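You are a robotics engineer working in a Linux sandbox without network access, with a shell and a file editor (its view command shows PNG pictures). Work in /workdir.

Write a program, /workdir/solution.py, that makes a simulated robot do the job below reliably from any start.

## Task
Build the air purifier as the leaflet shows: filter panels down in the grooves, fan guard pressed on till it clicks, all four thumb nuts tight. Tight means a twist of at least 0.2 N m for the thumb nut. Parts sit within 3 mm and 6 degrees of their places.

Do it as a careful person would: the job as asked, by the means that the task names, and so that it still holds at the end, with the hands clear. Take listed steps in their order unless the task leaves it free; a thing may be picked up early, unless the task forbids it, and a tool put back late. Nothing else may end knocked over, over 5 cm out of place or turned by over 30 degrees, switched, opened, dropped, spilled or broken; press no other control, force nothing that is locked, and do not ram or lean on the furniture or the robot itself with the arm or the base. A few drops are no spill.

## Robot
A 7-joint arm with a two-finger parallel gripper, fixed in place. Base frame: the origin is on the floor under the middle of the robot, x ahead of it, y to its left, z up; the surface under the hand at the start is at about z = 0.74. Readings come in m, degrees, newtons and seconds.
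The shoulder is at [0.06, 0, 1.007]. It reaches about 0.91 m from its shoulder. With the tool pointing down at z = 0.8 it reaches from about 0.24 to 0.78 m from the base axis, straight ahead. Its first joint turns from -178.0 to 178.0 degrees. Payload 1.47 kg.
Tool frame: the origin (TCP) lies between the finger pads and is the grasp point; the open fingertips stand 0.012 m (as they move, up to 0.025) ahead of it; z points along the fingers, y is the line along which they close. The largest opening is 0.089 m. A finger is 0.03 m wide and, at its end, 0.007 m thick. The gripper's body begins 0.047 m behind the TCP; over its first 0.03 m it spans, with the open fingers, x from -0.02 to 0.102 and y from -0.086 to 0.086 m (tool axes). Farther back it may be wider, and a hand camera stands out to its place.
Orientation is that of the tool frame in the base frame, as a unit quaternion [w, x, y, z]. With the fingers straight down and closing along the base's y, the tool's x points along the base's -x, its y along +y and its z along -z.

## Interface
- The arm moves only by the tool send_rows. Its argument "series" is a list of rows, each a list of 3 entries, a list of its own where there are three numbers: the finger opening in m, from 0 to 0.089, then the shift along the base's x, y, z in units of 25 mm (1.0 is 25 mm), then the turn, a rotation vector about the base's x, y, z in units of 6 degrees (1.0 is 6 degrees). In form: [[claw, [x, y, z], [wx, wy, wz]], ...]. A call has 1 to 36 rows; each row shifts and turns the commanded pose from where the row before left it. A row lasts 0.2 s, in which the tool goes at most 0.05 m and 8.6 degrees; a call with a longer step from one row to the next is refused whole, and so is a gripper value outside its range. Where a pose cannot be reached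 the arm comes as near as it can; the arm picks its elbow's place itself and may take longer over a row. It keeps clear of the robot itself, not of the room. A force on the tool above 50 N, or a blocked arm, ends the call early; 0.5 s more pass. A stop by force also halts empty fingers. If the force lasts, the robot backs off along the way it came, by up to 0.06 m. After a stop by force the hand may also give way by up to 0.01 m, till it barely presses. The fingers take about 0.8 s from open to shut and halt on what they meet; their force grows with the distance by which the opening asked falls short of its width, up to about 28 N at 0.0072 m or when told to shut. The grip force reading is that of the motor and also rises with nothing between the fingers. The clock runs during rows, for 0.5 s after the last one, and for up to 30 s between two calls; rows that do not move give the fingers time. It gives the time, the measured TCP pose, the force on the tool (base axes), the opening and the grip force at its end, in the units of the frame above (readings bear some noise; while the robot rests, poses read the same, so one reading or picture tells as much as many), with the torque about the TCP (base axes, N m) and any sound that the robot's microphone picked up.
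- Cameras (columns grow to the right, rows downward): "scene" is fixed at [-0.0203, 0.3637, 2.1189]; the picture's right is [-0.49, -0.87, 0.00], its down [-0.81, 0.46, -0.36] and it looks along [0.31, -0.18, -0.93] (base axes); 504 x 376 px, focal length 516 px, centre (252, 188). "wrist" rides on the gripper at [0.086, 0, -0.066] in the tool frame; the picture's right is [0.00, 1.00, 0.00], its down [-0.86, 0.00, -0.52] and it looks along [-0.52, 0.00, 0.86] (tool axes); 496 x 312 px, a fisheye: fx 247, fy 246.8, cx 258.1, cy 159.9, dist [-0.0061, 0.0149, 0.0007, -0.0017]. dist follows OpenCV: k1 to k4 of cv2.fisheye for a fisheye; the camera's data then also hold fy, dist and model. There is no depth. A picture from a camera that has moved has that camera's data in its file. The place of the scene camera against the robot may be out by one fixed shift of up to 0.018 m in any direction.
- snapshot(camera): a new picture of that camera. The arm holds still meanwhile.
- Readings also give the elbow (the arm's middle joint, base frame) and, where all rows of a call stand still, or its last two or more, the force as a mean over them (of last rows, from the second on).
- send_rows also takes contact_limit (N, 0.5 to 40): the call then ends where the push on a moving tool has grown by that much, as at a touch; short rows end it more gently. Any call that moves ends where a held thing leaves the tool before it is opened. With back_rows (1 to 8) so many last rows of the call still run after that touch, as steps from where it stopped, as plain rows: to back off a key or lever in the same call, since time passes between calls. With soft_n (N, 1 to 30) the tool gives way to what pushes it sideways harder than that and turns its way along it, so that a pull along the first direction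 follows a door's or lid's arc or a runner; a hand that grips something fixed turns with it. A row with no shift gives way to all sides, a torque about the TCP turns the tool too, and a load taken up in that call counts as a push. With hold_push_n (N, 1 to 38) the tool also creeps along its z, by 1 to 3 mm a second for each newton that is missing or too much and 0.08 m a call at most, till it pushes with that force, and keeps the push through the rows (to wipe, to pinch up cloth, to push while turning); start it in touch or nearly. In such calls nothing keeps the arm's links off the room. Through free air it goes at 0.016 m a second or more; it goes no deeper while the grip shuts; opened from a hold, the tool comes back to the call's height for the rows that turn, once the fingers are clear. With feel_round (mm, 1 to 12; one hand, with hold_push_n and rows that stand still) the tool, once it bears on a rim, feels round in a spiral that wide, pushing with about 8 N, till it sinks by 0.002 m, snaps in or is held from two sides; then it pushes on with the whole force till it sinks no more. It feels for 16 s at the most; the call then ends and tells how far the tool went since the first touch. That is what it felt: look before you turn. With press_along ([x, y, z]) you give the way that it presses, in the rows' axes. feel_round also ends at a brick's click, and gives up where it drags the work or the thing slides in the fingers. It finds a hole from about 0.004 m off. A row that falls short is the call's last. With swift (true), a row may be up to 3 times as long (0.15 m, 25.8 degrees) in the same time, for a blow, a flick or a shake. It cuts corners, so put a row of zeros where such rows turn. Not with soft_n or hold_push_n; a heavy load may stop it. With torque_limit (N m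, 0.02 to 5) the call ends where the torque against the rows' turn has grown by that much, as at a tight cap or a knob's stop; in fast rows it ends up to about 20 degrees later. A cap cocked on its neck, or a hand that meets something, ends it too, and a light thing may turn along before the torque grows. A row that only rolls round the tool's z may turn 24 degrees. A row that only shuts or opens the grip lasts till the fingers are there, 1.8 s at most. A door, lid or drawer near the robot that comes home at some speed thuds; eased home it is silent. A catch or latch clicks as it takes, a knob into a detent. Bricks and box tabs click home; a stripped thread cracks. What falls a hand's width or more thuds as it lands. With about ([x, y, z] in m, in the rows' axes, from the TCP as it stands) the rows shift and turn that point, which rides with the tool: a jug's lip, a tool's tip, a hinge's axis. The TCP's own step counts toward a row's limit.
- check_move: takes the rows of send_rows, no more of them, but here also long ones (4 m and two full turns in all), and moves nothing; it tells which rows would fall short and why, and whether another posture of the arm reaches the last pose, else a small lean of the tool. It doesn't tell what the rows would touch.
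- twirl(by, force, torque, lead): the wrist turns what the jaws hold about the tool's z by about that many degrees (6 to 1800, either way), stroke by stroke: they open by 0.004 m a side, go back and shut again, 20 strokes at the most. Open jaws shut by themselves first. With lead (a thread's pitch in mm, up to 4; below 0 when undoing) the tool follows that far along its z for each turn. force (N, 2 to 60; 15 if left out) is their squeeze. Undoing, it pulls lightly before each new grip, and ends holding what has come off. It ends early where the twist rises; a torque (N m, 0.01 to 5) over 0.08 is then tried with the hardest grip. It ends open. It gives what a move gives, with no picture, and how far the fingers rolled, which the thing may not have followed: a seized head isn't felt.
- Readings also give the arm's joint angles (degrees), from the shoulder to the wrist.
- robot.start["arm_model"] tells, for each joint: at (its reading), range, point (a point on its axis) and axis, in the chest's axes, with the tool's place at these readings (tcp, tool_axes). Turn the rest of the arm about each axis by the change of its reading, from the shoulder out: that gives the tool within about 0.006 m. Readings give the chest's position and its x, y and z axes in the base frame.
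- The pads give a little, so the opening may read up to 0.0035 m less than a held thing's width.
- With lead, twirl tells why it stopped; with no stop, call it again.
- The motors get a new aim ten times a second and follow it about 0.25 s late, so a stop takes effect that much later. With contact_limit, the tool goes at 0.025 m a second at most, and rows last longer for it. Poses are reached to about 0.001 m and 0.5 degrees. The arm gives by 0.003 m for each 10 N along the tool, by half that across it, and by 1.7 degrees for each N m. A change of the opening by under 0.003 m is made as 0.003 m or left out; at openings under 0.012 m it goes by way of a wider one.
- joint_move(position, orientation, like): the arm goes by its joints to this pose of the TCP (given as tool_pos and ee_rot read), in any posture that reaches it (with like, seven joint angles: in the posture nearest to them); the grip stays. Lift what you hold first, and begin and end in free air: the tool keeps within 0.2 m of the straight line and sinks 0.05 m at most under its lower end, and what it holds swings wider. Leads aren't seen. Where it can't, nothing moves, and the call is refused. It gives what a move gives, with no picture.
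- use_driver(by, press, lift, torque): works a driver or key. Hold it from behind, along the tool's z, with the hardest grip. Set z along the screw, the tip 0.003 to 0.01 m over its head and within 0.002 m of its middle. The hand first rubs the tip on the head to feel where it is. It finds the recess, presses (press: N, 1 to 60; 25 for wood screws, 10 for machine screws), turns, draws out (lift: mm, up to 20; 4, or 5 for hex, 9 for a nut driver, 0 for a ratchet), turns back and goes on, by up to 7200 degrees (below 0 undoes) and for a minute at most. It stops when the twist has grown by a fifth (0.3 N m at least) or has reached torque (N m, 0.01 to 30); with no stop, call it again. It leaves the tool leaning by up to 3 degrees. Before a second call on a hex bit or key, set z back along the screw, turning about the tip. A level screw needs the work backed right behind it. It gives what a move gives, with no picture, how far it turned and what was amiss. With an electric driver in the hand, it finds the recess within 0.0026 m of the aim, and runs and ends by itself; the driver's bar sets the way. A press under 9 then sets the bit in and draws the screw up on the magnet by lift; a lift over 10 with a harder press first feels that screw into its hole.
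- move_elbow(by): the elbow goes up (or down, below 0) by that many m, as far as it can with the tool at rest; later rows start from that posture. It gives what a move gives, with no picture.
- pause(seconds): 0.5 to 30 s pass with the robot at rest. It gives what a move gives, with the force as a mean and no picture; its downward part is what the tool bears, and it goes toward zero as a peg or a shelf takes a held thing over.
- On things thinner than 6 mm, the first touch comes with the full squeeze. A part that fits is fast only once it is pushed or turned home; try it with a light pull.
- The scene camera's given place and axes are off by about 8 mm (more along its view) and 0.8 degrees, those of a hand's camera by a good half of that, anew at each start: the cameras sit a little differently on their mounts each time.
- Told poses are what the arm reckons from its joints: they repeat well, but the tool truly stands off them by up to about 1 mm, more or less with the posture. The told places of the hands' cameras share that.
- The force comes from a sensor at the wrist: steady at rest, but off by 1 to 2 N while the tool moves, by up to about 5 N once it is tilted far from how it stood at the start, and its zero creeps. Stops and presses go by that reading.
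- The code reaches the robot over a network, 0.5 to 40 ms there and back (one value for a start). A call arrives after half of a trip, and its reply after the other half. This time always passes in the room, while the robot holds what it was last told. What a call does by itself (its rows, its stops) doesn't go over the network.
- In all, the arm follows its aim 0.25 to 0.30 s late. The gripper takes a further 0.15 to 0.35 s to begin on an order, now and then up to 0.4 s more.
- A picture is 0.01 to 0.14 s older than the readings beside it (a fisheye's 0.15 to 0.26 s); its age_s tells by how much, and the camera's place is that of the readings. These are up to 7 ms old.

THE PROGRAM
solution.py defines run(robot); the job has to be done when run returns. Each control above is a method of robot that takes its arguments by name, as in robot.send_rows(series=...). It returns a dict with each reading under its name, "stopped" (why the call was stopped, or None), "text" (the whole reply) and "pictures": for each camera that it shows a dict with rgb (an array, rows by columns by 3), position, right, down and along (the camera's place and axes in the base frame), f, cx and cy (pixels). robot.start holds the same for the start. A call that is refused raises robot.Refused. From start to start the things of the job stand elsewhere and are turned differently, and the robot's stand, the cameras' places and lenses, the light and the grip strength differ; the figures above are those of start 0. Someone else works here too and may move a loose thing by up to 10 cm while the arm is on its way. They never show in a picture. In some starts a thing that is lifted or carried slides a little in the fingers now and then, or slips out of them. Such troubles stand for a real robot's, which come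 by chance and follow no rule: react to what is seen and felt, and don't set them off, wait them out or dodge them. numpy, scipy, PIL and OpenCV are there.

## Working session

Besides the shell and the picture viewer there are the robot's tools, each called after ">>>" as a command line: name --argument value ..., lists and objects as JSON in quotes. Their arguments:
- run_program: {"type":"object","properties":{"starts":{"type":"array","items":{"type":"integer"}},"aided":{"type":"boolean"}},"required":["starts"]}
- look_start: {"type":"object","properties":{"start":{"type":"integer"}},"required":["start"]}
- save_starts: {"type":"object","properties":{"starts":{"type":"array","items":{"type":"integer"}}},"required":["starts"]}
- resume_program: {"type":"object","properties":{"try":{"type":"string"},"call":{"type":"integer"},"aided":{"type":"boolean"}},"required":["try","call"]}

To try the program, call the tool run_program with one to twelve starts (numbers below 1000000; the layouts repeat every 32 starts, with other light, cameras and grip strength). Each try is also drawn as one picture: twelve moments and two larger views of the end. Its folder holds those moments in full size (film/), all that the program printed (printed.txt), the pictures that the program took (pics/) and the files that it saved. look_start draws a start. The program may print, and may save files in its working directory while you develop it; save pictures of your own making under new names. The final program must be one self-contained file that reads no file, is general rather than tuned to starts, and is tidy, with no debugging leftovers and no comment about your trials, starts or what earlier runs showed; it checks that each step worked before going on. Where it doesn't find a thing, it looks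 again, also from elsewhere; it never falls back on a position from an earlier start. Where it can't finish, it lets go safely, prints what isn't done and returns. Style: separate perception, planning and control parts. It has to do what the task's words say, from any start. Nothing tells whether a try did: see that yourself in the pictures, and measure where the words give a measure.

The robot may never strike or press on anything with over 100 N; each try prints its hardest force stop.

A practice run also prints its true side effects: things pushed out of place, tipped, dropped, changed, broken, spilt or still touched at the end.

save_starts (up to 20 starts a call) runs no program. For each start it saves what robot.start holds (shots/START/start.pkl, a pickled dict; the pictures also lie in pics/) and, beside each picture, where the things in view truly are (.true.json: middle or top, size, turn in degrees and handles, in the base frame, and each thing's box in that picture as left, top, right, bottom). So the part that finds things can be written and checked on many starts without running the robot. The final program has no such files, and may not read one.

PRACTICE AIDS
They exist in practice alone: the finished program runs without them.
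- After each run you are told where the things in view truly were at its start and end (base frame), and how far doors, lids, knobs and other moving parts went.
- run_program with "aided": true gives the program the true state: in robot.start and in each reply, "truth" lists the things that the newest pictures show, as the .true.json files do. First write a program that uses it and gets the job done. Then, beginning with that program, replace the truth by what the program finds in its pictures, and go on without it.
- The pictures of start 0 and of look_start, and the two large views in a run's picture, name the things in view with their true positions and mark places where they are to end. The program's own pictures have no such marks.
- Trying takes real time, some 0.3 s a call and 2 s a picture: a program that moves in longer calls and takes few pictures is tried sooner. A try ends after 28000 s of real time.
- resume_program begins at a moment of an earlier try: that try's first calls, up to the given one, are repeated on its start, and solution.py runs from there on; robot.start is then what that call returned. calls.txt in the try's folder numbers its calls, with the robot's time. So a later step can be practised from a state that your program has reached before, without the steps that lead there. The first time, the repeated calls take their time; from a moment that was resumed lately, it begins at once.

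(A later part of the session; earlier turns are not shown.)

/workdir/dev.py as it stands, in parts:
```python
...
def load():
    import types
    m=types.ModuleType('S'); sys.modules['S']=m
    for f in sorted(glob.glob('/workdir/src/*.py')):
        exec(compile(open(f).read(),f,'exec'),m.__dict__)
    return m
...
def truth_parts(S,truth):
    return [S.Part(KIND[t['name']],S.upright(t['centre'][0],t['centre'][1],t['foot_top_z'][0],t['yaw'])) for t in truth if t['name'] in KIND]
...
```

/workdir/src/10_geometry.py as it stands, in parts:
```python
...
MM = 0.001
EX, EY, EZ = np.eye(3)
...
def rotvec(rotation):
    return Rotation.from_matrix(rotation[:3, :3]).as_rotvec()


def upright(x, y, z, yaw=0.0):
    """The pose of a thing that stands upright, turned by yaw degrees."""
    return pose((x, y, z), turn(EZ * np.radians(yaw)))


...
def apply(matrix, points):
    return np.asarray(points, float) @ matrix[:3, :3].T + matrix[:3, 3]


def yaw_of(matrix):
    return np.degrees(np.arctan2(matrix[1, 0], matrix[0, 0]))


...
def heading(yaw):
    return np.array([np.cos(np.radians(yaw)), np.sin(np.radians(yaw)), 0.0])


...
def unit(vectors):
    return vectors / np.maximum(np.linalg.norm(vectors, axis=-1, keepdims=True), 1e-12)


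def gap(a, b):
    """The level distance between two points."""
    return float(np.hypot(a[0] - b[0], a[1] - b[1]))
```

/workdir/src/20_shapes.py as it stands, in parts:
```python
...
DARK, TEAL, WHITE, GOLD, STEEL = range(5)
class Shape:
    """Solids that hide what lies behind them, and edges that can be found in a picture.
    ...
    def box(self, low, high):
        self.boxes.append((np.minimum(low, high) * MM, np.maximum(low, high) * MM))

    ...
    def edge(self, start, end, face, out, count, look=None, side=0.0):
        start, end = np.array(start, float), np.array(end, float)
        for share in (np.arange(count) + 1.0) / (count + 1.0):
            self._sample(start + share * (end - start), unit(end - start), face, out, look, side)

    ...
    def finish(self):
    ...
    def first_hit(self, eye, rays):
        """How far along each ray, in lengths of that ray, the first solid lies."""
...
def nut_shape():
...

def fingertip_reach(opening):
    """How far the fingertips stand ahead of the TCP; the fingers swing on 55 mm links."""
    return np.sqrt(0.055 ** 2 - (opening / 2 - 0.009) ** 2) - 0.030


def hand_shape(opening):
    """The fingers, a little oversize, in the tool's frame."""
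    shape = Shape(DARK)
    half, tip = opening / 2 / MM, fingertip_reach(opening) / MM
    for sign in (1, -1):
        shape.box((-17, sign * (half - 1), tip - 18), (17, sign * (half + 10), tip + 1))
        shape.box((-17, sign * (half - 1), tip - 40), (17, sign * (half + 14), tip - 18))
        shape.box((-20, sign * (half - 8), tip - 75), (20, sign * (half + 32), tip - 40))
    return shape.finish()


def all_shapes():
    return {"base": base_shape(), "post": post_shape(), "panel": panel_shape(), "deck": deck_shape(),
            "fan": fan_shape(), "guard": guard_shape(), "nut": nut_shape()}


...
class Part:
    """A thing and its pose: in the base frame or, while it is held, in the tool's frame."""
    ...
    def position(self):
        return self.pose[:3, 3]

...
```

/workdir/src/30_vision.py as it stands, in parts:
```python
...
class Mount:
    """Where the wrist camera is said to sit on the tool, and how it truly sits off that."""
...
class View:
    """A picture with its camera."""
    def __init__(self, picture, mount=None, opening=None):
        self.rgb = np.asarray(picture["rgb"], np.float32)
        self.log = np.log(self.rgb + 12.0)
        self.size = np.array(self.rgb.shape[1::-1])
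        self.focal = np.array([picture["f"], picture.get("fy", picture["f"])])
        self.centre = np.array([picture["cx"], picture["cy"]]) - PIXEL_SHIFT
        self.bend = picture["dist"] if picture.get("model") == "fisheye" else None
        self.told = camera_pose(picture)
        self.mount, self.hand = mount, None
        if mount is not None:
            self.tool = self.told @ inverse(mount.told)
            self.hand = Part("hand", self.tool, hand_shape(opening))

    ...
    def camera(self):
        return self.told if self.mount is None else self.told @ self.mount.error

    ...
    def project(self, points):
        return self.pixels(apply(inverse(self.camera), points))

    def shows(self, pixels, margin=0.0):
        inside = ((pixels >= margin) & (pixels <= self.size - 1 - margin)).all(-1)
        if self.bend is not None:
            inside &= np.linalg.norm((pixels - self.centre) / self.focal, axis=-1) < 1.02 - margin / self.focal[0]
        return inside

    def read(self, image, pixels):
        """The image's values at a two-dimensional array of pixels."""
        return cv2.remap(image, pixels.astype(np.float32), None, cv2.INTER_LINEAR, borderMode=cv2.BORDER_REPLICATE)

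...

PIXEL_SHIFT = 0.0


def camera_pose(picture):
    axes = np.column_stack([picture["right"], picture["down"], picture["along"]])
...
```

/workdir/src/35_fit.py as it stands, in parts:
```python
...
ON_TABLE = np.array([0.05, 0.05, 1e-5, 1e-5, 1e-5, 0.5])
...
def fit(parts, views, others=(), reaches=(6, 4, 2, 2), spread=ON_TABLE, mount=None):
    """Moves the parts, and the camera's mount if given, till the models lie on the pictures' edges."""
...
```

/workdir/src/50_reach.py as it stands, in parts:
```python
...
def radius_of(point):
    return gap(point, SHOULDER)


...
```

```bash
cd /workdir; python3 - <<'EOF'
s=open('src/20_shapes.py').read()
s=s.replace('''def fingertip_reach(opening):''','''def leaflet_shape():
    """A board that leans back along x."""
    shape = Shape(WHITE)
    foot, top, half = np.array([0.0, 0.0, 5.0]), np.array([148.0, 0.0, 265.0]), 210.0 * EY
    up = unit(top - foot)
    for low in np.arange(0, 1, 0.05):
        shape.box(foot + low * (top - foot) - half + 6 * EX, foot + (low + 0.05) * (top - foot) + half + 6 * EX)
    for start, end, out in ((foot - half, foot + half, -up), (top - half, top + half, up),
                            (foot - half, top - half, -EY), (foot + half, top + half, EY)):
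        shape.edge(start, end, np.cross(up, EY), out, 30, side=np.inf)
    return shape.finish()


def fingertip_reach(opening):''')
s=s.replace('"nut": nut_shape()}','"nut": nut_shape(), "leaflet": leaflet_shape()}')
s=s.replace('''        shape.box((-20, sign * (half - 8), tip - 75), (20, sign * (half + 32), tip - 40))
''','''        shape.box((-20, sign * (half - 8), tip - 75), (20, sign * (half + 42), tip - 40))
    shape.box((-40, -60, -200), (40, 60, -55))
''')
open('src/20_shapes.py','w').write(s)
s=open('src/30_vision.py').read()
s=s.replace('''    def shows(self''','''    def rays(self, pixels):
        """Unit lines of sight through the pixels, in the base frame."""
        flat = (pixels - self.centre) / self.focal
        bent = np.linalg.norm(flat, axis=-1, keepdims=True)
        angles = np.linspace(0, 1.35, 200)
        radii = (self.pixels(np.column_stack([np.sin(angles), 0 * angles, np.cos(angles)])) - self.centre)[:, 0]
        angle = np.interp(bent, radii / self.focal[0], angles)
        return np.concatenate([unit(flat) * np.sin(angle), np.cos(angle)], -1) @ self.camera[:3, :3].T

    def shows(self''')
s=s.replace(''' - PIXEL_SHIFT''','').replace('''PIXEL_SHIFT = 0.0


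''','')
s=s.replace('''        self.log = np.log(self.rgb + 12.0)
''','')
open('src/30_vision.py','w').write(s)
EOF
cat > src/40_find.py <<'EOF'

# ======================================================================================
# Perception: finding the parts on the table
# ======================================================================================

TABLE = 0.740
RACK = 0.010          # the panels stand this high in their rack
CELL = 0.003


def ramp(values, low, high):
    return np.clip((values - low) / (high - low), 0, 1)


def colour_classes(view):
    """How dark, teal and white each pixel is against the table, and whether it may be table top."""
    log = np.log(cv2.GaussianBlur(view.rgb, (0, 0), 0.7) + 12.0)
    light, warmth = log.mean(2), log[..., 0] - log[..., 2]
    sample = np.s_[20:220:3, 60:-60:3]
    bright = light[sample] > np.percentile(light[sample], 40)
    table_warmth = np.percentile(warmth[sample][bright], 70)
    like_table = bright & (np.abs(warmth[sample] - table_warmth) < 0.06)
    light, cool = light - np.median(light[sample][like_table]), table_warmth - warmth
    teal = ramp(cool / 2 + (log[..., 1] - log[..., 0]) / 2, 0.28, 0.45)
    dark = np.maximum(ramp(-light, 0.9, 1.2), ramp(-light, 0.3, 0.6) * ramp(cool, 0.1, 0.2)) * (1 - teal)
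    white = ramp(cool, 0.07, 0.16) * ramp(light, -0.75, -0.45) * (1 - teal)
    top = np.maximum(ramp(light, -0.75, -0.5), teal)
    return np.dstack([dark, teal, white, top]).astype(np.float32)


TOP = 3


def depth_map(view, parts):
    """The distance to the given parts at every other pixel."""
    pixels = np.stack(np.meshgrid(np.arange(0, view.size[0], 2), np.arange(0, view.size[1], 2)), -1)
    points = view.camera[:3, 3] + view.rays(pixels.reshape(-1, 2))
    depth = np.min([view.first_hit(part, points) for part in parts], axis=0)
    return cv2.erode(np.minimum(depth, 9).reshape(pixels.shape[:2]).astype(np.float32), np.ones((3, 3)))


class Atlas:
    """The views' colour classes, laid onto level planes where no known part hides them."""

    def __init__(self, views, low, high):
        self.views, self.low = views, np.asarray(low[:2], float)
        self.coarse = np.ceil((np.asarray(high[:2]) - self.low) / (4 * CELL)).astype(int)
        self.classes = [colour_classes(view) for view in views]
        self.depths = [depth_map(view, [view.hand]) for view in views]
        self.known, self.layers = [], {}

    def add(self, parts):
        if parts:
            self.known += parts
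            self.depths = [np.minimum(depth, depth_map(view, parts)) for view, depth in zip(self.views, self.depths)]
            self.layers = {}

    def layer(self, z):
        if z not in self.layers:
            x, y = np.meshgrid(*(self.low[k] + (4 * np.arange(self.coarse[k]) + 1.5) * CELL for k in (0, 1)))
            points, total, seen = np.dstack([x, y, np.full_like(x, z)]), 0.0, 0.0
            for view, classes, depth in zip(self.views, self.classes, self.depths):
                distance = np.linalg.norm(points - view.camera[:3, 3], axis=2)
                grid = cv2.resize(np.dstack([view.project(points), distance]).astype(np.float32), None, fx=4, fy=4)
                pixels, distance = grid[..., :2], grid[..., 2]
                weight = (view.shows(pixels, 2) & (view.read(depth, pixels / 2) > distance)) * (0.5 / distance) ** 3
                total, seen = total + view.read(classes, pixels) * weight[..., None], seen + weight
            self.layers[z] = (total / np.maximum(seen, 0.25)[..., None]).astype(np.float32)
        return self.layers[z]

    def scores(self, terms, size, yaw, floor):
        """How well a pattern fits at each cell. A term is a class, its sign, a height and a region."""
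        steps = np.arange(-int(size / MM / 3), int(size / MM / 3) + 1) * CELL / MM
        u, v = np.meshgrid(steps, steps)
        c, s = heading(yaw)[:2]
        result = 1.0
        for look, present, z, region in terms:
            kernel = region(c * u + s * v, c * v - s * u).astype(np.float32)
            share = cv2.filter2D(np.ascontiguousarray(self.layer(floor + z * MM)[..., look]), -1, kernel / kernel.sum(),
                                 borderType=cv2.BORDER_CONSTANT)
            result = result * np.clip(share if present else 1 - share, 0, 1)
        return result

    def candidates(self, kind, count, floor):
        size, yaws, terms = PATTERNS[kind]
        best, best_yaw = -1.0, 0.0
        for yaw in yaws:
            score = self.scores(terms, size, yaw, floor)
            best, best_yaw = np.maximum(best, score), np.where(score > best, yaw, best_yaw)
        peaks = np.argwhere((best == ndimage.maximum_filter(best, 9)) & (best > 0.04))
        peaks = sorted(peaks, key=lambda cell: -best[tuple(cell)])[:count]
        return [(best[row, column], upright(*(self.low + CELL * np.array([column, row])), floor, best_yaw[row, column]))
                for row, column in peaks]


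def ring(inner, outer):
    return lambda x, y: (np.hypot(x, y) >= inner) & (np.hypot(x, y) <= outer)


def frame(inner, outer):
    return lambda x, y: (np.maximum(abs(x), abs(y)) >= inner) & (np.maximum(abs(x), abs(y)) <= outer)


def bars(x0, x1, y0, y1, at=0):
    return lambda x, y: (abs(x - at) >= x0) & (abs(x - at) <= x1) & (abs(y) >= y0) & (abs(y) <= y1)


# For each kind: the pattern's half size (m), the yaws to try, and its terms.
PATTERNS = {
    "base": (0.15, range(0, 90, 6), [(WHITE, True, 23, frame(70, 82)), (WHITE, True, 23, ring(0, 30)),
                                     (WHITE, False, 23, frame(90, 102))]),
    "deck": (0.15, range(0, 90, 6), [(WHITE, True, 8, frame(70, 82)), (WHITE, False, 8, ring(0, 24)),
                                     (WHITE, False, 8, frame(88, 100))]),
    "leaflet": (0.27, range(-90, 130, 5), [(WHITE, True, 20, bars(0, 6, 0, 205, 9)),
                                           (WHITE, True, 110, bars(0, 6, 0, 205, 60)),
                                           (WHITE, False, 5, bars(0, 8, 0, 205, -14)),
                                           (WHITE, False, 40, bars(0, 12, 216, 240, 20))]),
    "guard": (0.09, [0], [(TEAL, True, 25, ring(0, 50)), (TEAL, True, 37, ring(44, 53)), (TEAL, False, 25, ring(66, 84))]),
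    "fan": (0.07, [0], [(DARK, True, 10, ring(18, 30)), (DARK, True, 10, ring(34, 42)), (DARK, False, 10, ring(52, 64)),
                        (TOP, True, 10, ring(52, 64))]),
    "panel": (0.07, range(0, 180, 5), [(TEAL, True, 88, bars(0, 54, 0, 4)), (TEAL, True, 88, bars(40, 54, 0, 4)),
                                       (TEAL, True, 45, bars(48, 55, 0, 4)), (TEAL, False, 88, bars(0, 40, 14, 22)),
                                       (TEAL, False, 88, bars(62, 70, 0, 4))]),
    "post": (0.04, [0], [(DARK, True, 10, ring(0, 11)), (DARK, True, 45, ring(0, 11)), (DARK, True, 82, ring(0, 11)),
                         (DARK, False, 82, ring(24, 34)), (DARK, False, 10, ring(24, 34))]),
    "nut": (0.04, [0], [(DARK, True, 10, ring(5, 11)), (DARK, False, 10, ring(20, 28)), (TOP, True, 10, ring(20, 28))]),
}
FOOTPRINT = {"base": 0.08, "deck": 0.08, "guard": 0.05, "fan": 0.042, "panel": 0.012, "post": 0.013, "nut": 0.012,
             "leaflet": 0.0}
ROUND = ("fan", "guard", "nut")
GOOD = {"base": 0.45, "deck": 0.45, "guard": 0.45, "fan": 0.45, "panel": 0.45, "post": 0.6, "nut": 0.5, "leaflet": 0.3}


def spread_of(kind):
    return ON_TABLE * (1, 1, 1, 1, 1, 1e-4) if kind in ROUND else ON_TABLE


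def nearest_views(views, part, count):
    """The views that show the part from nearest by."""
    middle = apply(part.pose, part.shape.middle)
    showing = [view for view in views if view.shows(view.project(middle), 8) and np.isinf(view.first_hit(view.hand, middle[None]))]
    return sorted(showing, key=lambda view: np.linalg.norm(view.camera[:3, 3] - middle))[:count]


def settle(part, views, others, reaches=(8, 5, 3, 2)):
    """Fits a roughly placed part, a post from several turns, and tells how well it agrees."""
    results = []
    for yaw in (0, 30, 60) if part.kind == "post" else (0,):
        trial = Part(part.kind, part.pose @ upright(0, 0, 0, yaw))
        rest = [other for other in others if other is not part]
        results.append((fit([trial], views, rest, reaches, spread_of(part.kind))[0], trial.pose))
    quality, part.pose = max(results, key=lambda result: result[0])
    return quality


def find(atlas, kind, count, floor=None):
    """Up to so many parts of the kind that the atlas does not know yet, checked by their edges."""
    floor = TABLE + (RACK if kind == "panel" else 0) if floor is None else floor
    found = []
    for score, guess in atlas.candidates(kind, count + 4, floor):
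        part = Part(kind, guess)
        quality = settle(part, nearest_views(atlas.views, part, 4), atlas.known + [entry[2] for entry in found])
        clear = all(gap(part.position, other.position) > FOOTPRINT[kind] + FOOTPRINT[other.kind]
                    for other in atlas.known + [entry[2] for entry in found])
        DEBUG.append((kind, round(float(score), 2), round(quality, 2), clear, part.position.round(3)))
        if clear and quality > GOOD[kind] and 0.15 < radius_of(part.position) < 1.0:
            found.append((quality + score, quality, part))
            if len(found) >= count and min(entry[1] for entry in found) > 0.75:
                break
    return [entry[2] for entry in sorted(found, key=lambda entry: -entry[0])[:count]]


DEBUG = []

EOF
cat > tfind.py <<'EOF'
from dev import *
import time
S=load()
for d in sys.argv[1:]:
    G=pickle.load(open(f'runs/{d}/log.pkl','rb')); m=S.Mount(G['mount']); t0=time.time()
    V=[S.View(e['pic'],m,0.089) for e in G['log']]; sv=[v for v,e in zip(V,G['log']) if e['tag']=='survey']; cv=V[len(sv):]
    T=truth_parts(S,list({(t['name'],tuple(t['centre'])):t for e in G['log'] for t in e['truth']}.values()))
    S.DEBUG.clear()
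    A=S.Atlas(sv,(-0.3,-0.7),(1.0,1.0)); base=S.find(A,'base',1)
    t1=time.time()
    q=S.fit(base,cv,reaches=(20,14,8,5,3,2),mount=m)
    print(d,'calib',np.round(q,2),(m.error[:3,3]*1000).round(1),np.degrees(S.rotvec(m.error)).round(2))
    A=S.Atlas(V,(-0.3,-0.7),(1.0,1.0)); A.add(base)
    for k,n in (('leaflet',1),('deck',1),('guard',1),('panel',4),('fan',1),('post',4),('nut',4)):
        A.add(S.find(A,k,n))
    P=[p for p in A.known if p.kind!='leaflet']
    q=S.fit(P,V,A.known,reaches=(3,2),mount=m,spread=[S.spread_of(p.kind) for p in P])
    print('   all',(m.error[:3,3]*1000).round(1),np.degrees(S.rotvec(m.error)).round(2),'t',round(t1-t0,1),round(time.time()-t1,1),'n',len(P))
    err=[min([S.gap(p.position,t.position)*1000 for p in P if p.kind==t.kind]+[999]) for t in T]
    print('   err',np.round(err,1),[(p.position.round(3),round(S.yaw_of(p.pose))) for p in A.known if p.kind=='leaflet'])
    ok=lambda e:any(t.kind==e[0] and S.gap(t.position,e[4])<0.012 for t in T)
    print('  ',' '.join('%s%s%.2f/%.2f'%(e[0][:3],'+' if ok(e) else '-',e[1],e[2]) for e in S.DEBUG if e[3]))
EOF
python3 tfind.py 006_start0 006_start1 006_start2 006_start8 006_start13
```

```text
006_start0 calib [] [0. 0. 0.] [0. 0. 0.]
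   all [-0.5 -0.8 16.1] [ 0.42  0.47 -0.14] t 1.2 11.4 n 5
   err [9.990e+02 1.653e+02 2.400e+00 1.978e+02 1.064e+02 7.000e-01 5.970e+01
 1.300e+00 2.600e+00 9.990e+02 9.990e+02 9.990e+02 9.990e+02 9.990e+02
 9.990e+02 9.990e+02] [(array([0.644, 0.24 , 0.74 ]), -2)]
   bas+0.54/0.42 bas-0.47/0.20 bas-0.46/0.42 bas-0.40/0.24 bas-0.33/0.28 lea-0.56/0.47 lea-0.37/0.22 lea-0.37/0.48 lea-0.33/0.41 lea-0.33/0.23 dec+0.67/0.29 dec-0.33/0.00 dec-0.30/0.11 dec-0.30/0.38 dec-0.30/0.34 gua+0.52/0.39 gua-0.20/0.06 gua-0.18/0.00 gua-0.16/0.00 gua-0.11/0.00 pan+0.44/0.53 pan+0.41/0.40 pan+0.33/0.45 pan-0.24/0.51 pan-0.21/0.30 pan-0.17/0.17 pan-0.16/0.40 pan-0.14/0.33 fan-0.43/0.27 fan-0.23/0.14 fan-0.23/0.29 fan-0.22/0.20 fan-0.21/0.14 pos+0.53/0.62 pos-0.48/0.51 pos-0.47/0.65 pos+0.40/0.44 pos+0.39/0.47 pos+0.32/0.46 pos-0.24/0.47 pos-0.23/0.40 nut-0.49/0.15 nut-0.48/0.18 nut-0.47/0.11 nut+0.46/0.39 nut-0.43/0.19 nut-0.40/0.28 nut-0.35/0.20
006_start1 calib [0.95] [-3.3  2.8 -8.8] [-0.31 -0.44 -0.08]
   all [-3.3  3.2 -8.8] [-0.22 -0.42 -0.1 ] t 1.1 13.8 n 16
   err [0.2 0.3 0.4 1.1 1.5 0.9 0.2 0.1 0.8 0.4 0.4 0.8 0.9 1.  1.  1.1] [(array([0.682, 0.057, 0.74 ]), 7)]
   bas-0.43/0.29 bas-0.43/0.11 bas+0.43/0.65 bas-0.41/0.13 bas-0.39/0.13 lea-0.66/1.00 dec+0.90/0.95 gua+0.64/0.79 pan+0.78/0.86 pan+0.66/0.67 pan+0.61/0.77 pan+0.51/0.78 pan-0.40/0.42 pan-0.16/0.07 pan-0.14/0.50 pan-0.13/0.36 fan+0.80/0.97 pos+0.60/0.78 pos+0.56/0.92 pos+0.36/0.94 pos-0.34/0.53 pos-0.33/0.17 pos+0.33/0.69 pos-0.22/0.29 pos-0.20/0.16 nut+0.61/0.86 nut+0.59/0.95 nut+0.59/0.87 nut+0.53/0.86
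006_start2 calib [0.97] [5.7 1.1 6.1] [-0.02  0.14  0.18]
   all [4.5 0.3 5.4] [-0.19  0.59 -0.63] t 1.2 12.6 n 14
   err [6.000e-01 9.000e-01 1.000e+00 7.000e-01 7.810e+01 3.000e-01 7.000e-01
 1.100e+00 9.000e-01 1.000e+00 9.000e-01 1.200e+00 1.700e+00 3.221e+02
 1.600e+00 2.604e+02] [(array([0.503, 0.617, 0.74 ]), 41)]
   bas+0.86/0.66 bas-0.38/0.18 bas-0.38/0.32 bas-0.37/0.27 bas-0.36/0.26 lea-0.98/0.98 dec+0.79/0.86 gua+0.62/0.65 gua-0.29/0.20 gua-0.09/0.20 gua-0.07/0.11 gua-0.07/0.15 pan+0.61/0.60 pan+0.47/0.55 pan+0.47/0.90 pan+0.46/0.72 pan-0.17/0.23 pan-0.16/0.13 pan-0.15/0.15 fan+0.77/0.84 pos+0.65/0.88 pos-0.58/0.69 pos+0.56/0.69 pos+0.54/0.80 pos+0.54/0.91 pos-0.27/0.00 pos-0.24/0.10 nut-0.53/0.19 nut+0.51/0.64 nut+0.46/1.00 nut-0.46/0.00 nut-0.45/0.00 nut-0.42/0.17 nut-0.40/0.22 nut-0.39/0.00
006_start8 calib [0.93] [ 1.1 -5.  -3.6] [-0.06  0.32  0.  ]
   all [ 1.6 -5.7 -3.5] [-0.21  0.28 -0.14] t 1.0 13.2 n 15
   err [  0.9   0.3   1.  138.2   1.    1.1   1.2   1.1   1.8   1.    1.6   1.
   1.6   1.4   1.7 151.2] [(array([0.4  , 0.629, 0.74 ]), 47)]
   bas+0.95/0.94 lea-0.95/0.98 dec+0.89/0.83 gua+0.52/0.68 gua-0.14/0.08 gua-0.13/0.00 gua-0.11/0.10 gua-0.10/0.00 pan+0.71/0.76 pan+0.60/0.81 pan+0.60/0.89 pan+0.56/0.78 fan+0.79/0.99 pos+0.59/0.88 pos+0.58/0.90 pos+0.55/0.93 pos+0.49/0.73 pos-0.46/0.89 pos-0.36/0.71 pos-0.26/0.44 pos-0.26/0.57 nut-0.59/0.22 nut+0.54/0.73 nut+0.48/0.83 nut+0.47/0.84 nut-0.45/0.11 nut-0.42/0.06 nut-0.41/0.22 nut-0.36/0.22
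006_start13 calib [0.93] [ 6.6  0.8 -3.6] [0.24 0.02 0.11]
   all [ 6.   0.5 -3. ] [0.19 0.12 0.16] t 1.0 12.1 n 16
   err [0.9 0.7 1.1 1.1 0.6 0.3 0.3 0.7 0.9 0.3 0.9 1.2 0.6 0.7 0.8 0.6] [(array([0.701, 0.302, 0.74 ]), 3)]
   bas+0.95/0.84 lea-0.81/0.93 dec+0.93/0.92 gua+0.47/0.80 pan+0.58/0.82 pan+0.56/0.80 pan+0.51/0.82 pan+0.50/0.86 fan+0.86/0.97 pos+0.68/0.94 pos+0.57/0.87 pos+0.51/0.94 pos+0.47/0.92 nut+0.75/0.85 nut+0.72/0.88 nut+0.69/0.85 nut+0.58/0.80
```

```bash
cd /workdir && wc -l src/*.py exp/*.py *.py && cat src/10_geometry.py src/20_shapes.py
```

```text
   76 src/10_geometry.py
  246 src/20_shapes.py
  144 src/30_vision.py
   82 src/35_fit.py
  174 src/40_find.py
   99 src/50_reach.py
   89 src/70_arm.py
   43 exp/e1.py
   30 exp/e2.py
   20 exp/e3.py
    4 build.py
   33 dev.py
   53 dims.py
   21 leaf.py
   17 measure.py
  739 solution.py
   22 tfind.py
 1892 total
"""Assembles the air purifier: posts, filter panels, fan deck, fan, guard and thumb nuts."""
import cv2
import numpy as np
from scipy import ndimage
from scipy.spatial.transform import Rotation

MM = 0.001
EX, EY, EZ = np.eye(3)


# ======================================================================================
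# Geometry
# ======================================================================================

def pose(position=(0, 0, 0), rotation=None):
    """A 4 x 4 pose from a position and a rotation matrix."""
    matrix = np.eye(4)
    matrix[:3, 3] = position
    if rotation is not None:
        matrix[:3, :3] = rotation
    return matrix


def turn(vector):
    return Rotation.from_rotvec(np.asarray(vector, float)).as_matrix()


def rotvec(rotation):
    return Rotation.from_matrix(rotation[:3, :3]).as_rotvec()


def upright(x, y, z, yaw=0.0):
    """The pose of a thing that stands upright, turned by yaw degrees."""
    return pose((x, y, z), turn(EZ * np.radians(yaw)))


def shifted(matrix, offset):
    return pose(matrix[:3, 3] + offset, matrix[:3, :3])


def inverse(matrix):
    return pose(-matrix[:3, :3].T @ matrix[:3, 3], matrix[:3, :3].T)


def apply(matrix, points):
    return np.asarray(points, float) @ matrix[:3, :3].T + matrix[:3, 3]


def yaw_of(matrix):
    return np.degrees(np.arctan2(matrix[1, 0], matrix[0, 0]))


def tilt_of(matrix):
    return np.degrees(np.arccos(np.clip(matrix[2, 2], -1, 1)))


def azimuth(point):
    return np.degrees(np.arctan2(point[1], point[0]))


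def heading(yaw):
    return np.array([np.cos(np.radians(yaw)), np.sin(np.radians(yaw)), 0.0])


def wrap(angle, period=360.0):
    return (angle + period / 2) % period - period / 2


def unit(vectors):
    return vectors / np.maximum(np.linalg.norm(vectors, axis=-1, keepdims=True), 1e-12)


def gap(a, b):
    """The level distance between two points."""
    return float(np.hypot(a[0] - b[0], a[1] - b[1]))


# ======================================================================================
# Models of the parts (mm; the origin is the middle of a part's foot)
# ======================================================================================

DARK, TEAL, WHITE, GOLD, STEEL = range(5)


class Shape:
    """Solids that hide what lies behind them, and edges that can be found in a picture.

    An edge sample holds its point, its tangent, the normal of the face that it borders,
    the way out of that face, the face's look, and the depth of the side face beyond it
    (0: the edge counts only as an outline; infinite: it is painted on).
    """

    def __init__(self, look):
        self.look = look
        self.boxes, self.tubes, self.walls, self.samples = [], [], [], []

    def box(self, low, high):
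        self.boxes.append((np.minimum(low, high) * MM, np.maximum(low, high) * MM))

    def tube(self, outer, z0, z1, inner=0.0, at=(0, 0), look=None, count=0):
        self.tubes.append(np.array([*at, inner, outer, z0, z1]) * MM)
        if count:
            self.walls.append((self.tubes[-1], self.look if look is None else look, count))

    def edge(self, start, end, face, out, count, look=None, side=0.0):
        start, end = np.array(start, float), np.array(end, float)
        for share in (np.arange(count) + 1.0) / (count + 1.0):
            self._sample(start + share * (end - start), unit(end - start), face, out, look, side)

    def rim(self, radius, z, count, face="top", at=(0, 0), look=None, side=0.0):
        """A circle that borders a top, a hole in a top, or the upper or lower end of a wall."""
        for angle in (np.arange(count) + 0.5) * 360.0 / count:
            radial = heading(angle)
            normal, out = {"top": (EZ, radial), "hole": (EZ, -radial),
                           "foot": (radial, -EZ), "brim": (radial, EZ)}[face]
            self._sample(np.array([*at, z]) + radius * radial, np.cross(EZ, radial), normal, out, look, side)

    def block(self, low, high, step, look=None, axes=(0, 1, 2), solid=True):
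        """A box with those of its edges that run along the given axes."""
        low, high = np.minimum(low, high).astype(float), np.maximum(low, high).astype(float)
        if solid:
            self.box(low, high)
        for along in axes:
            for face, out in (((along + 1) % 3, (along + 2) % 3), ((along + 2) % 3, (along + 1) % 3)):
                for up, over in ((1, 1), (1, -1), (-1, 1), (-1, -1)):
                    start = low.copy()
                    start[face] = (high if up > 0 else low)[face]
                    start[out] = (high if over > 0 else low)[out]
                    end = start.copy()
                    end[along] = high[along]
                    count = max(1, int(round((high - low)[along] / step)))
                    self.edge(start, end, up * np.eye(3)[face], over * np.eye(3)[out], count, look)

    def plate(self, half, z0, z1, count):
        """A square plate with the outline of its top."""
        self.box((-half, -half, z0), (half, half, z1))
        for angle in range(0, 360, 90):
            out, along = heading(angle), heading(angle + 90)
            middle = half * out + z1 * EZ
            self.edge(middle - half * along, middle + half * along, EZ, out, count, side=z1 - z0)

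    def _sample(self, point, tangent, face, out, look, side):
        self.samples.append([*(point * MM), *tangent, *face, *out, self.look if look is None else look, side * MM])

    def finish(self):
        self.samples = np.array(self.samples, float).reshape(-1, 14)
        self.low = np.array([b[0] for b in self.boxes]).reshape(-1, 3)
        self.high = np.array([b[1] for b in self.boxes]).reshape(-1, 3)
        self.tubes = np.array(self.tubes, float).reshape(-1, 6)
        x, y, _, r, z0, z1 = self.tubes.T
        corners = np.vstack([self.low, self.high, np.c_[x - r, y - r, z0], np.c_[x + r, y + r, z1]])
        self.extent = corners.min(0), corners.max(0)
        self.middle = (self.extent[0] + self.extent[1]) / 2
        self.radius = np.linalg.norm(self.extent[1] - self.middle)
        return self

    def edges_from(self, eye):
        """All edge samples, with the outlines of round walls as seen from the eye."""
        rows = [self.samples]
        for (x, y, _, radius, z0, z1), look, count in self.walls:
            away = eye[:2] - (x, y)
            distance = np.hypot(*away)
            if distance < 1.2 * radius:
                continue
            for sign in (1, -1):
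                out = heading(azimuth(away) + sign * np.degrees(np.arccos(radius / distance)))
                face = np.cross(out, EZ) * sign
                for z in z0 + (z1 - z0) * (np.arange(count) + 1.0) / (count + 1.0):
                    rows.append([[*(np.array([x, y, z]) + radius * out), *EZ, *face, *out, look, -1.0]])
        return np.vstack(rows)

    def first_hit(self, eye, rays):
        """How far along each ray, in lengths of that ray, the first solid lies."""
        rays = np.where(np.abs(rays) < 1e-9, 1e-9, rays)[:, None, :]
        a, b = (self.low - eye) / rays, (self.high - eye) / rays
        enter, leave = np.minimum(a, b).max(2), np.maximum(a, b).min(2)
        hits = [np.where((enter < leave) & (enter > 0), enter, np.inf)]
        if len(self.tubes):
            a, b = (self.tubes[:, 4] - eye[2]) / rays[..., 2], (self.tubes[:, 5] - eye[2]) / rays[..., 2]
            offset = eye[:2] - self.tubes[:, :2]
            speed = (rays[..., :2] ** 2).sum(2)
            nearest = -(rays[..., :2] * offset).sum(2) / speed
            miss = (offset ** 2).sum(1) - nearest ** 2 * speed
            inner, outer = (np.sqrt(np.maximum(self.tubes[:, k] ** 2 - miss, 0) / speed) for k in (2, 3))
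            enter = np.maximum(np.minimum(a, b), nearest - outer)
            leave = np.minimum(np.maximum(a, b), nearest + outer)
            enter = np.where(np.abs(enter - nearest) < inner, nearest + inner, enter)
            hits.append(np.where((enter < leave) & (enter > 0), enter, np.inf))
        return np.hstack(hits).min(1)


D = dict(base_half=83.6, base_z=23., rod_at=66., rod_half=3.75, rod_z=113., tip_r=2.95, tip_z=133.,
         post_half=13.75, post_rib=7., post_core=9.3, post_bore=5., post_z=89.3,
         pan_x=55.95, pan_y=5.75, pan_z=88.4, pan_bar=10.,
         deck_half=83.9, deck_z=7.1, hole_r=3.6, hole_at=66., col_out=49.5, col_in=44.65, col_z=28.3, deck_bore=38.,
         fan_r=43.8, fan_z=16.4, hub_r=16., hub_z=32.7, gold_r=11.05,
         guard_r=53.3, guard_z=36.8, knob_r=15., knob_z=49.8,
         nut_r=12.95, nut_z0=3.8, nut_z=14.9, nut_boss=8., brass_r=5.5, nut_bore=3.)
CORNERS = ((1, 1), (-1, 1), (-1, -1), (1, -1))


def base_shape():
    shape = Shape(WHITE)
    shape.plate(D['base_half'], 0, D['base_z'], 36)
    for corner in CORNERS:
        at = D['rod_at'] * np.array(corner)
        shape.block((*(at - D['rod_half']), D['base_z']), (*(at + D['rod_half']), D['rod_z']), 11, STEEL, axes=(2,))
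        shape.tube(D['tip_r'], D['rod_z'], D['tip_z'], at=at, look=STEEL, count=5)
    return shape.finish()


def post_shape():
    shape = Shape(DARK)
    h, rib, core = D['post_half'], D['post_half'] - D['post_rib'], D['post_core']
    shape.block((-core, -core, 0), (core, core, D['post_z']), 6, axes=(0, 1))
    for x, y in CORNERS:
        shape.block((x * rib, y * rib, 0), (x * h, y * h, D['post_z']), 3.4, axes=(0, 1))
        shape.block((x * rib, y * rib, 0), (x * h, y * h, D['post_z']), 6, axes=(2,), solid=False)
    return shape.finish()


def panel_shape():
    shape = Shape(TEAL)
    x, y, z = D['pan_x'], D['pan_y'], D['pan_z']
    shape.block((-x, -y, 0), (x, y, z), 4.2)
    return shape.finish()


def deck_shape():
    shape = Shape(WHITE)
    shape.plate(D['deck_half'], 0, D['deck_z'], 36)
    shape.tube(D['col_out'], D['deck_z'], D['col_z'], inner=D['col_in'])
    shape.rim(D['col_in'], D['col_z'], 48, "hole", look=STEEL, side=24)
    shape.rim(D['col_out'], D['col_z'], 48, "top", look=STEEL, side=24)
    for corner in CORNERS:
        shape.rim(D['hole_r'], D['deck_z'], 12, "hole", at=D['hole_at'] * np.array(corner), side=np.inf)
    return shape.finish()


def fan_shape():
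    shape = Shape(DARK)
    shape.tube(D['fan_r'], 0, D['fan_z'], count=3)
    shape.tube(D['hub_r'], D['fan_z'], D['hub_z'])
    shape.rim(D['fan_r'], D['fan_z'], 60)
    shape.rim(D['fan_r'], 0, 60, "foot")
    shape.rim(D['gold_r'], D['hub_z'], 30, look=GOLD, side=np.inf)
    return shape.finish()


def guard_shape():
    shape = Shape(TEAL)
    shape.tube(D['guard_r'], 0, D['guard_z'], count=6)
    shape.tube(D['knob_r'], D['guard_z'], D['knob_z'])
    shape.rim(D['guard_r'], D['guard_z'], 72)
    shape.rim(D['guard_r'], 0, 72, "foot")
    shape.rim(D['knob_r'], D['knob_z'], 30, look=STEEL, side=14)
    return shape.finish()


def nut_shape():
    shape = Shape(DARK)
    shape.tube(D['nut_r'], D['nut_z0'], D['nut_z'], count=2)
    shape.tube(D['nut_boss'], 0, D['nut_z0'])
    shape.rim(D['nut_r'], D['nut_z'], 30)
    shape.rim(D['nut_r'], D['nut_z0'], 30, "foot")
    shape.rim(D['brass_r'], D['nut_z'], 20, look=GOLD, side=np.inf)
    return shape.finish()


def leaflet_shape():
    """A board that leans back along x."""
    shape = Shape(WHITE)
    foot, top, half = np.array([0.0, 0.0, 5.0]), np.array([148.0, 0.0, 265.0]), 210.0 * EY
    up = unit(top - foot)
    for low in np.arange(0, 1, 0.05):
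        shape.box(foot + low * (top - foot) - half + 6 * EX, foot + (low + 0.05) * (top - foot) + half + 6 * EX)
    for start, end, out in ((foot - half, foot + half, -up), (top - half, top + half, up),
                            (foot - half, top - half, -EY), (foot + half, top + half, EY)):
        shape.edge(start, end, np.cross(up, EY), out, 30, side=np.inf)
    return shape.finish()


def fingertip_reach(opening):
    """How far the fingertips stand ahead of the TCP; the fingers swing on 55 mm links."""
    return np.sqrt(0.055 ** 2 - (opening / 2 - 0.009) ** 2) - 0.030


def hand_shape(opening):
    """The fingers, a little oversize, in the tool's frame."""
    shape = Shape(DARK)
    half, tip = opening / 2 / MM, fingertip_reach(opening) / MM
    for sign in (1, -1):
        shape.box((-17, sign * (half - 1), tip - 18), (17, sign * (half + 10), tip + 1))
        shape.box((-17, sign * (half - 1), tip - 40), (17, sign * (half + 14), tip - 18))
        shape.box((-20, sign * (half - 8), tip - 75), (20, sign * (half + 42), tip - 40))
    shape.box((-40, -60, -200), (40, 60, -55))
    return shape.finish()


def all_shapes():
    return {"base": base_shape(), "post": post_shape(), "panel": panel_shape(), "deck": deck_shape(),
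            "fan": fan_shape(), "guard": guard_shape(), "nut": nut_shape(), "leaflet": leaflet_shape()}


SHAPES = all_shapes()


class Part:
    """A thing and its pose: in the base frame or, while it is held, in the tool's frame."""

    def __init__(self, kind, matrix, shape=None):
        self.kind, self.pose, self.shape = kind, matrix, shape or SHAPES[kind]
        self.held = False
        self.fitted = False

    @property
    def position(self):
        return self.pose[:3, 3]

    def pose_in(self, view):
        return view.tool @ self.pose if self.held else self.pose
```

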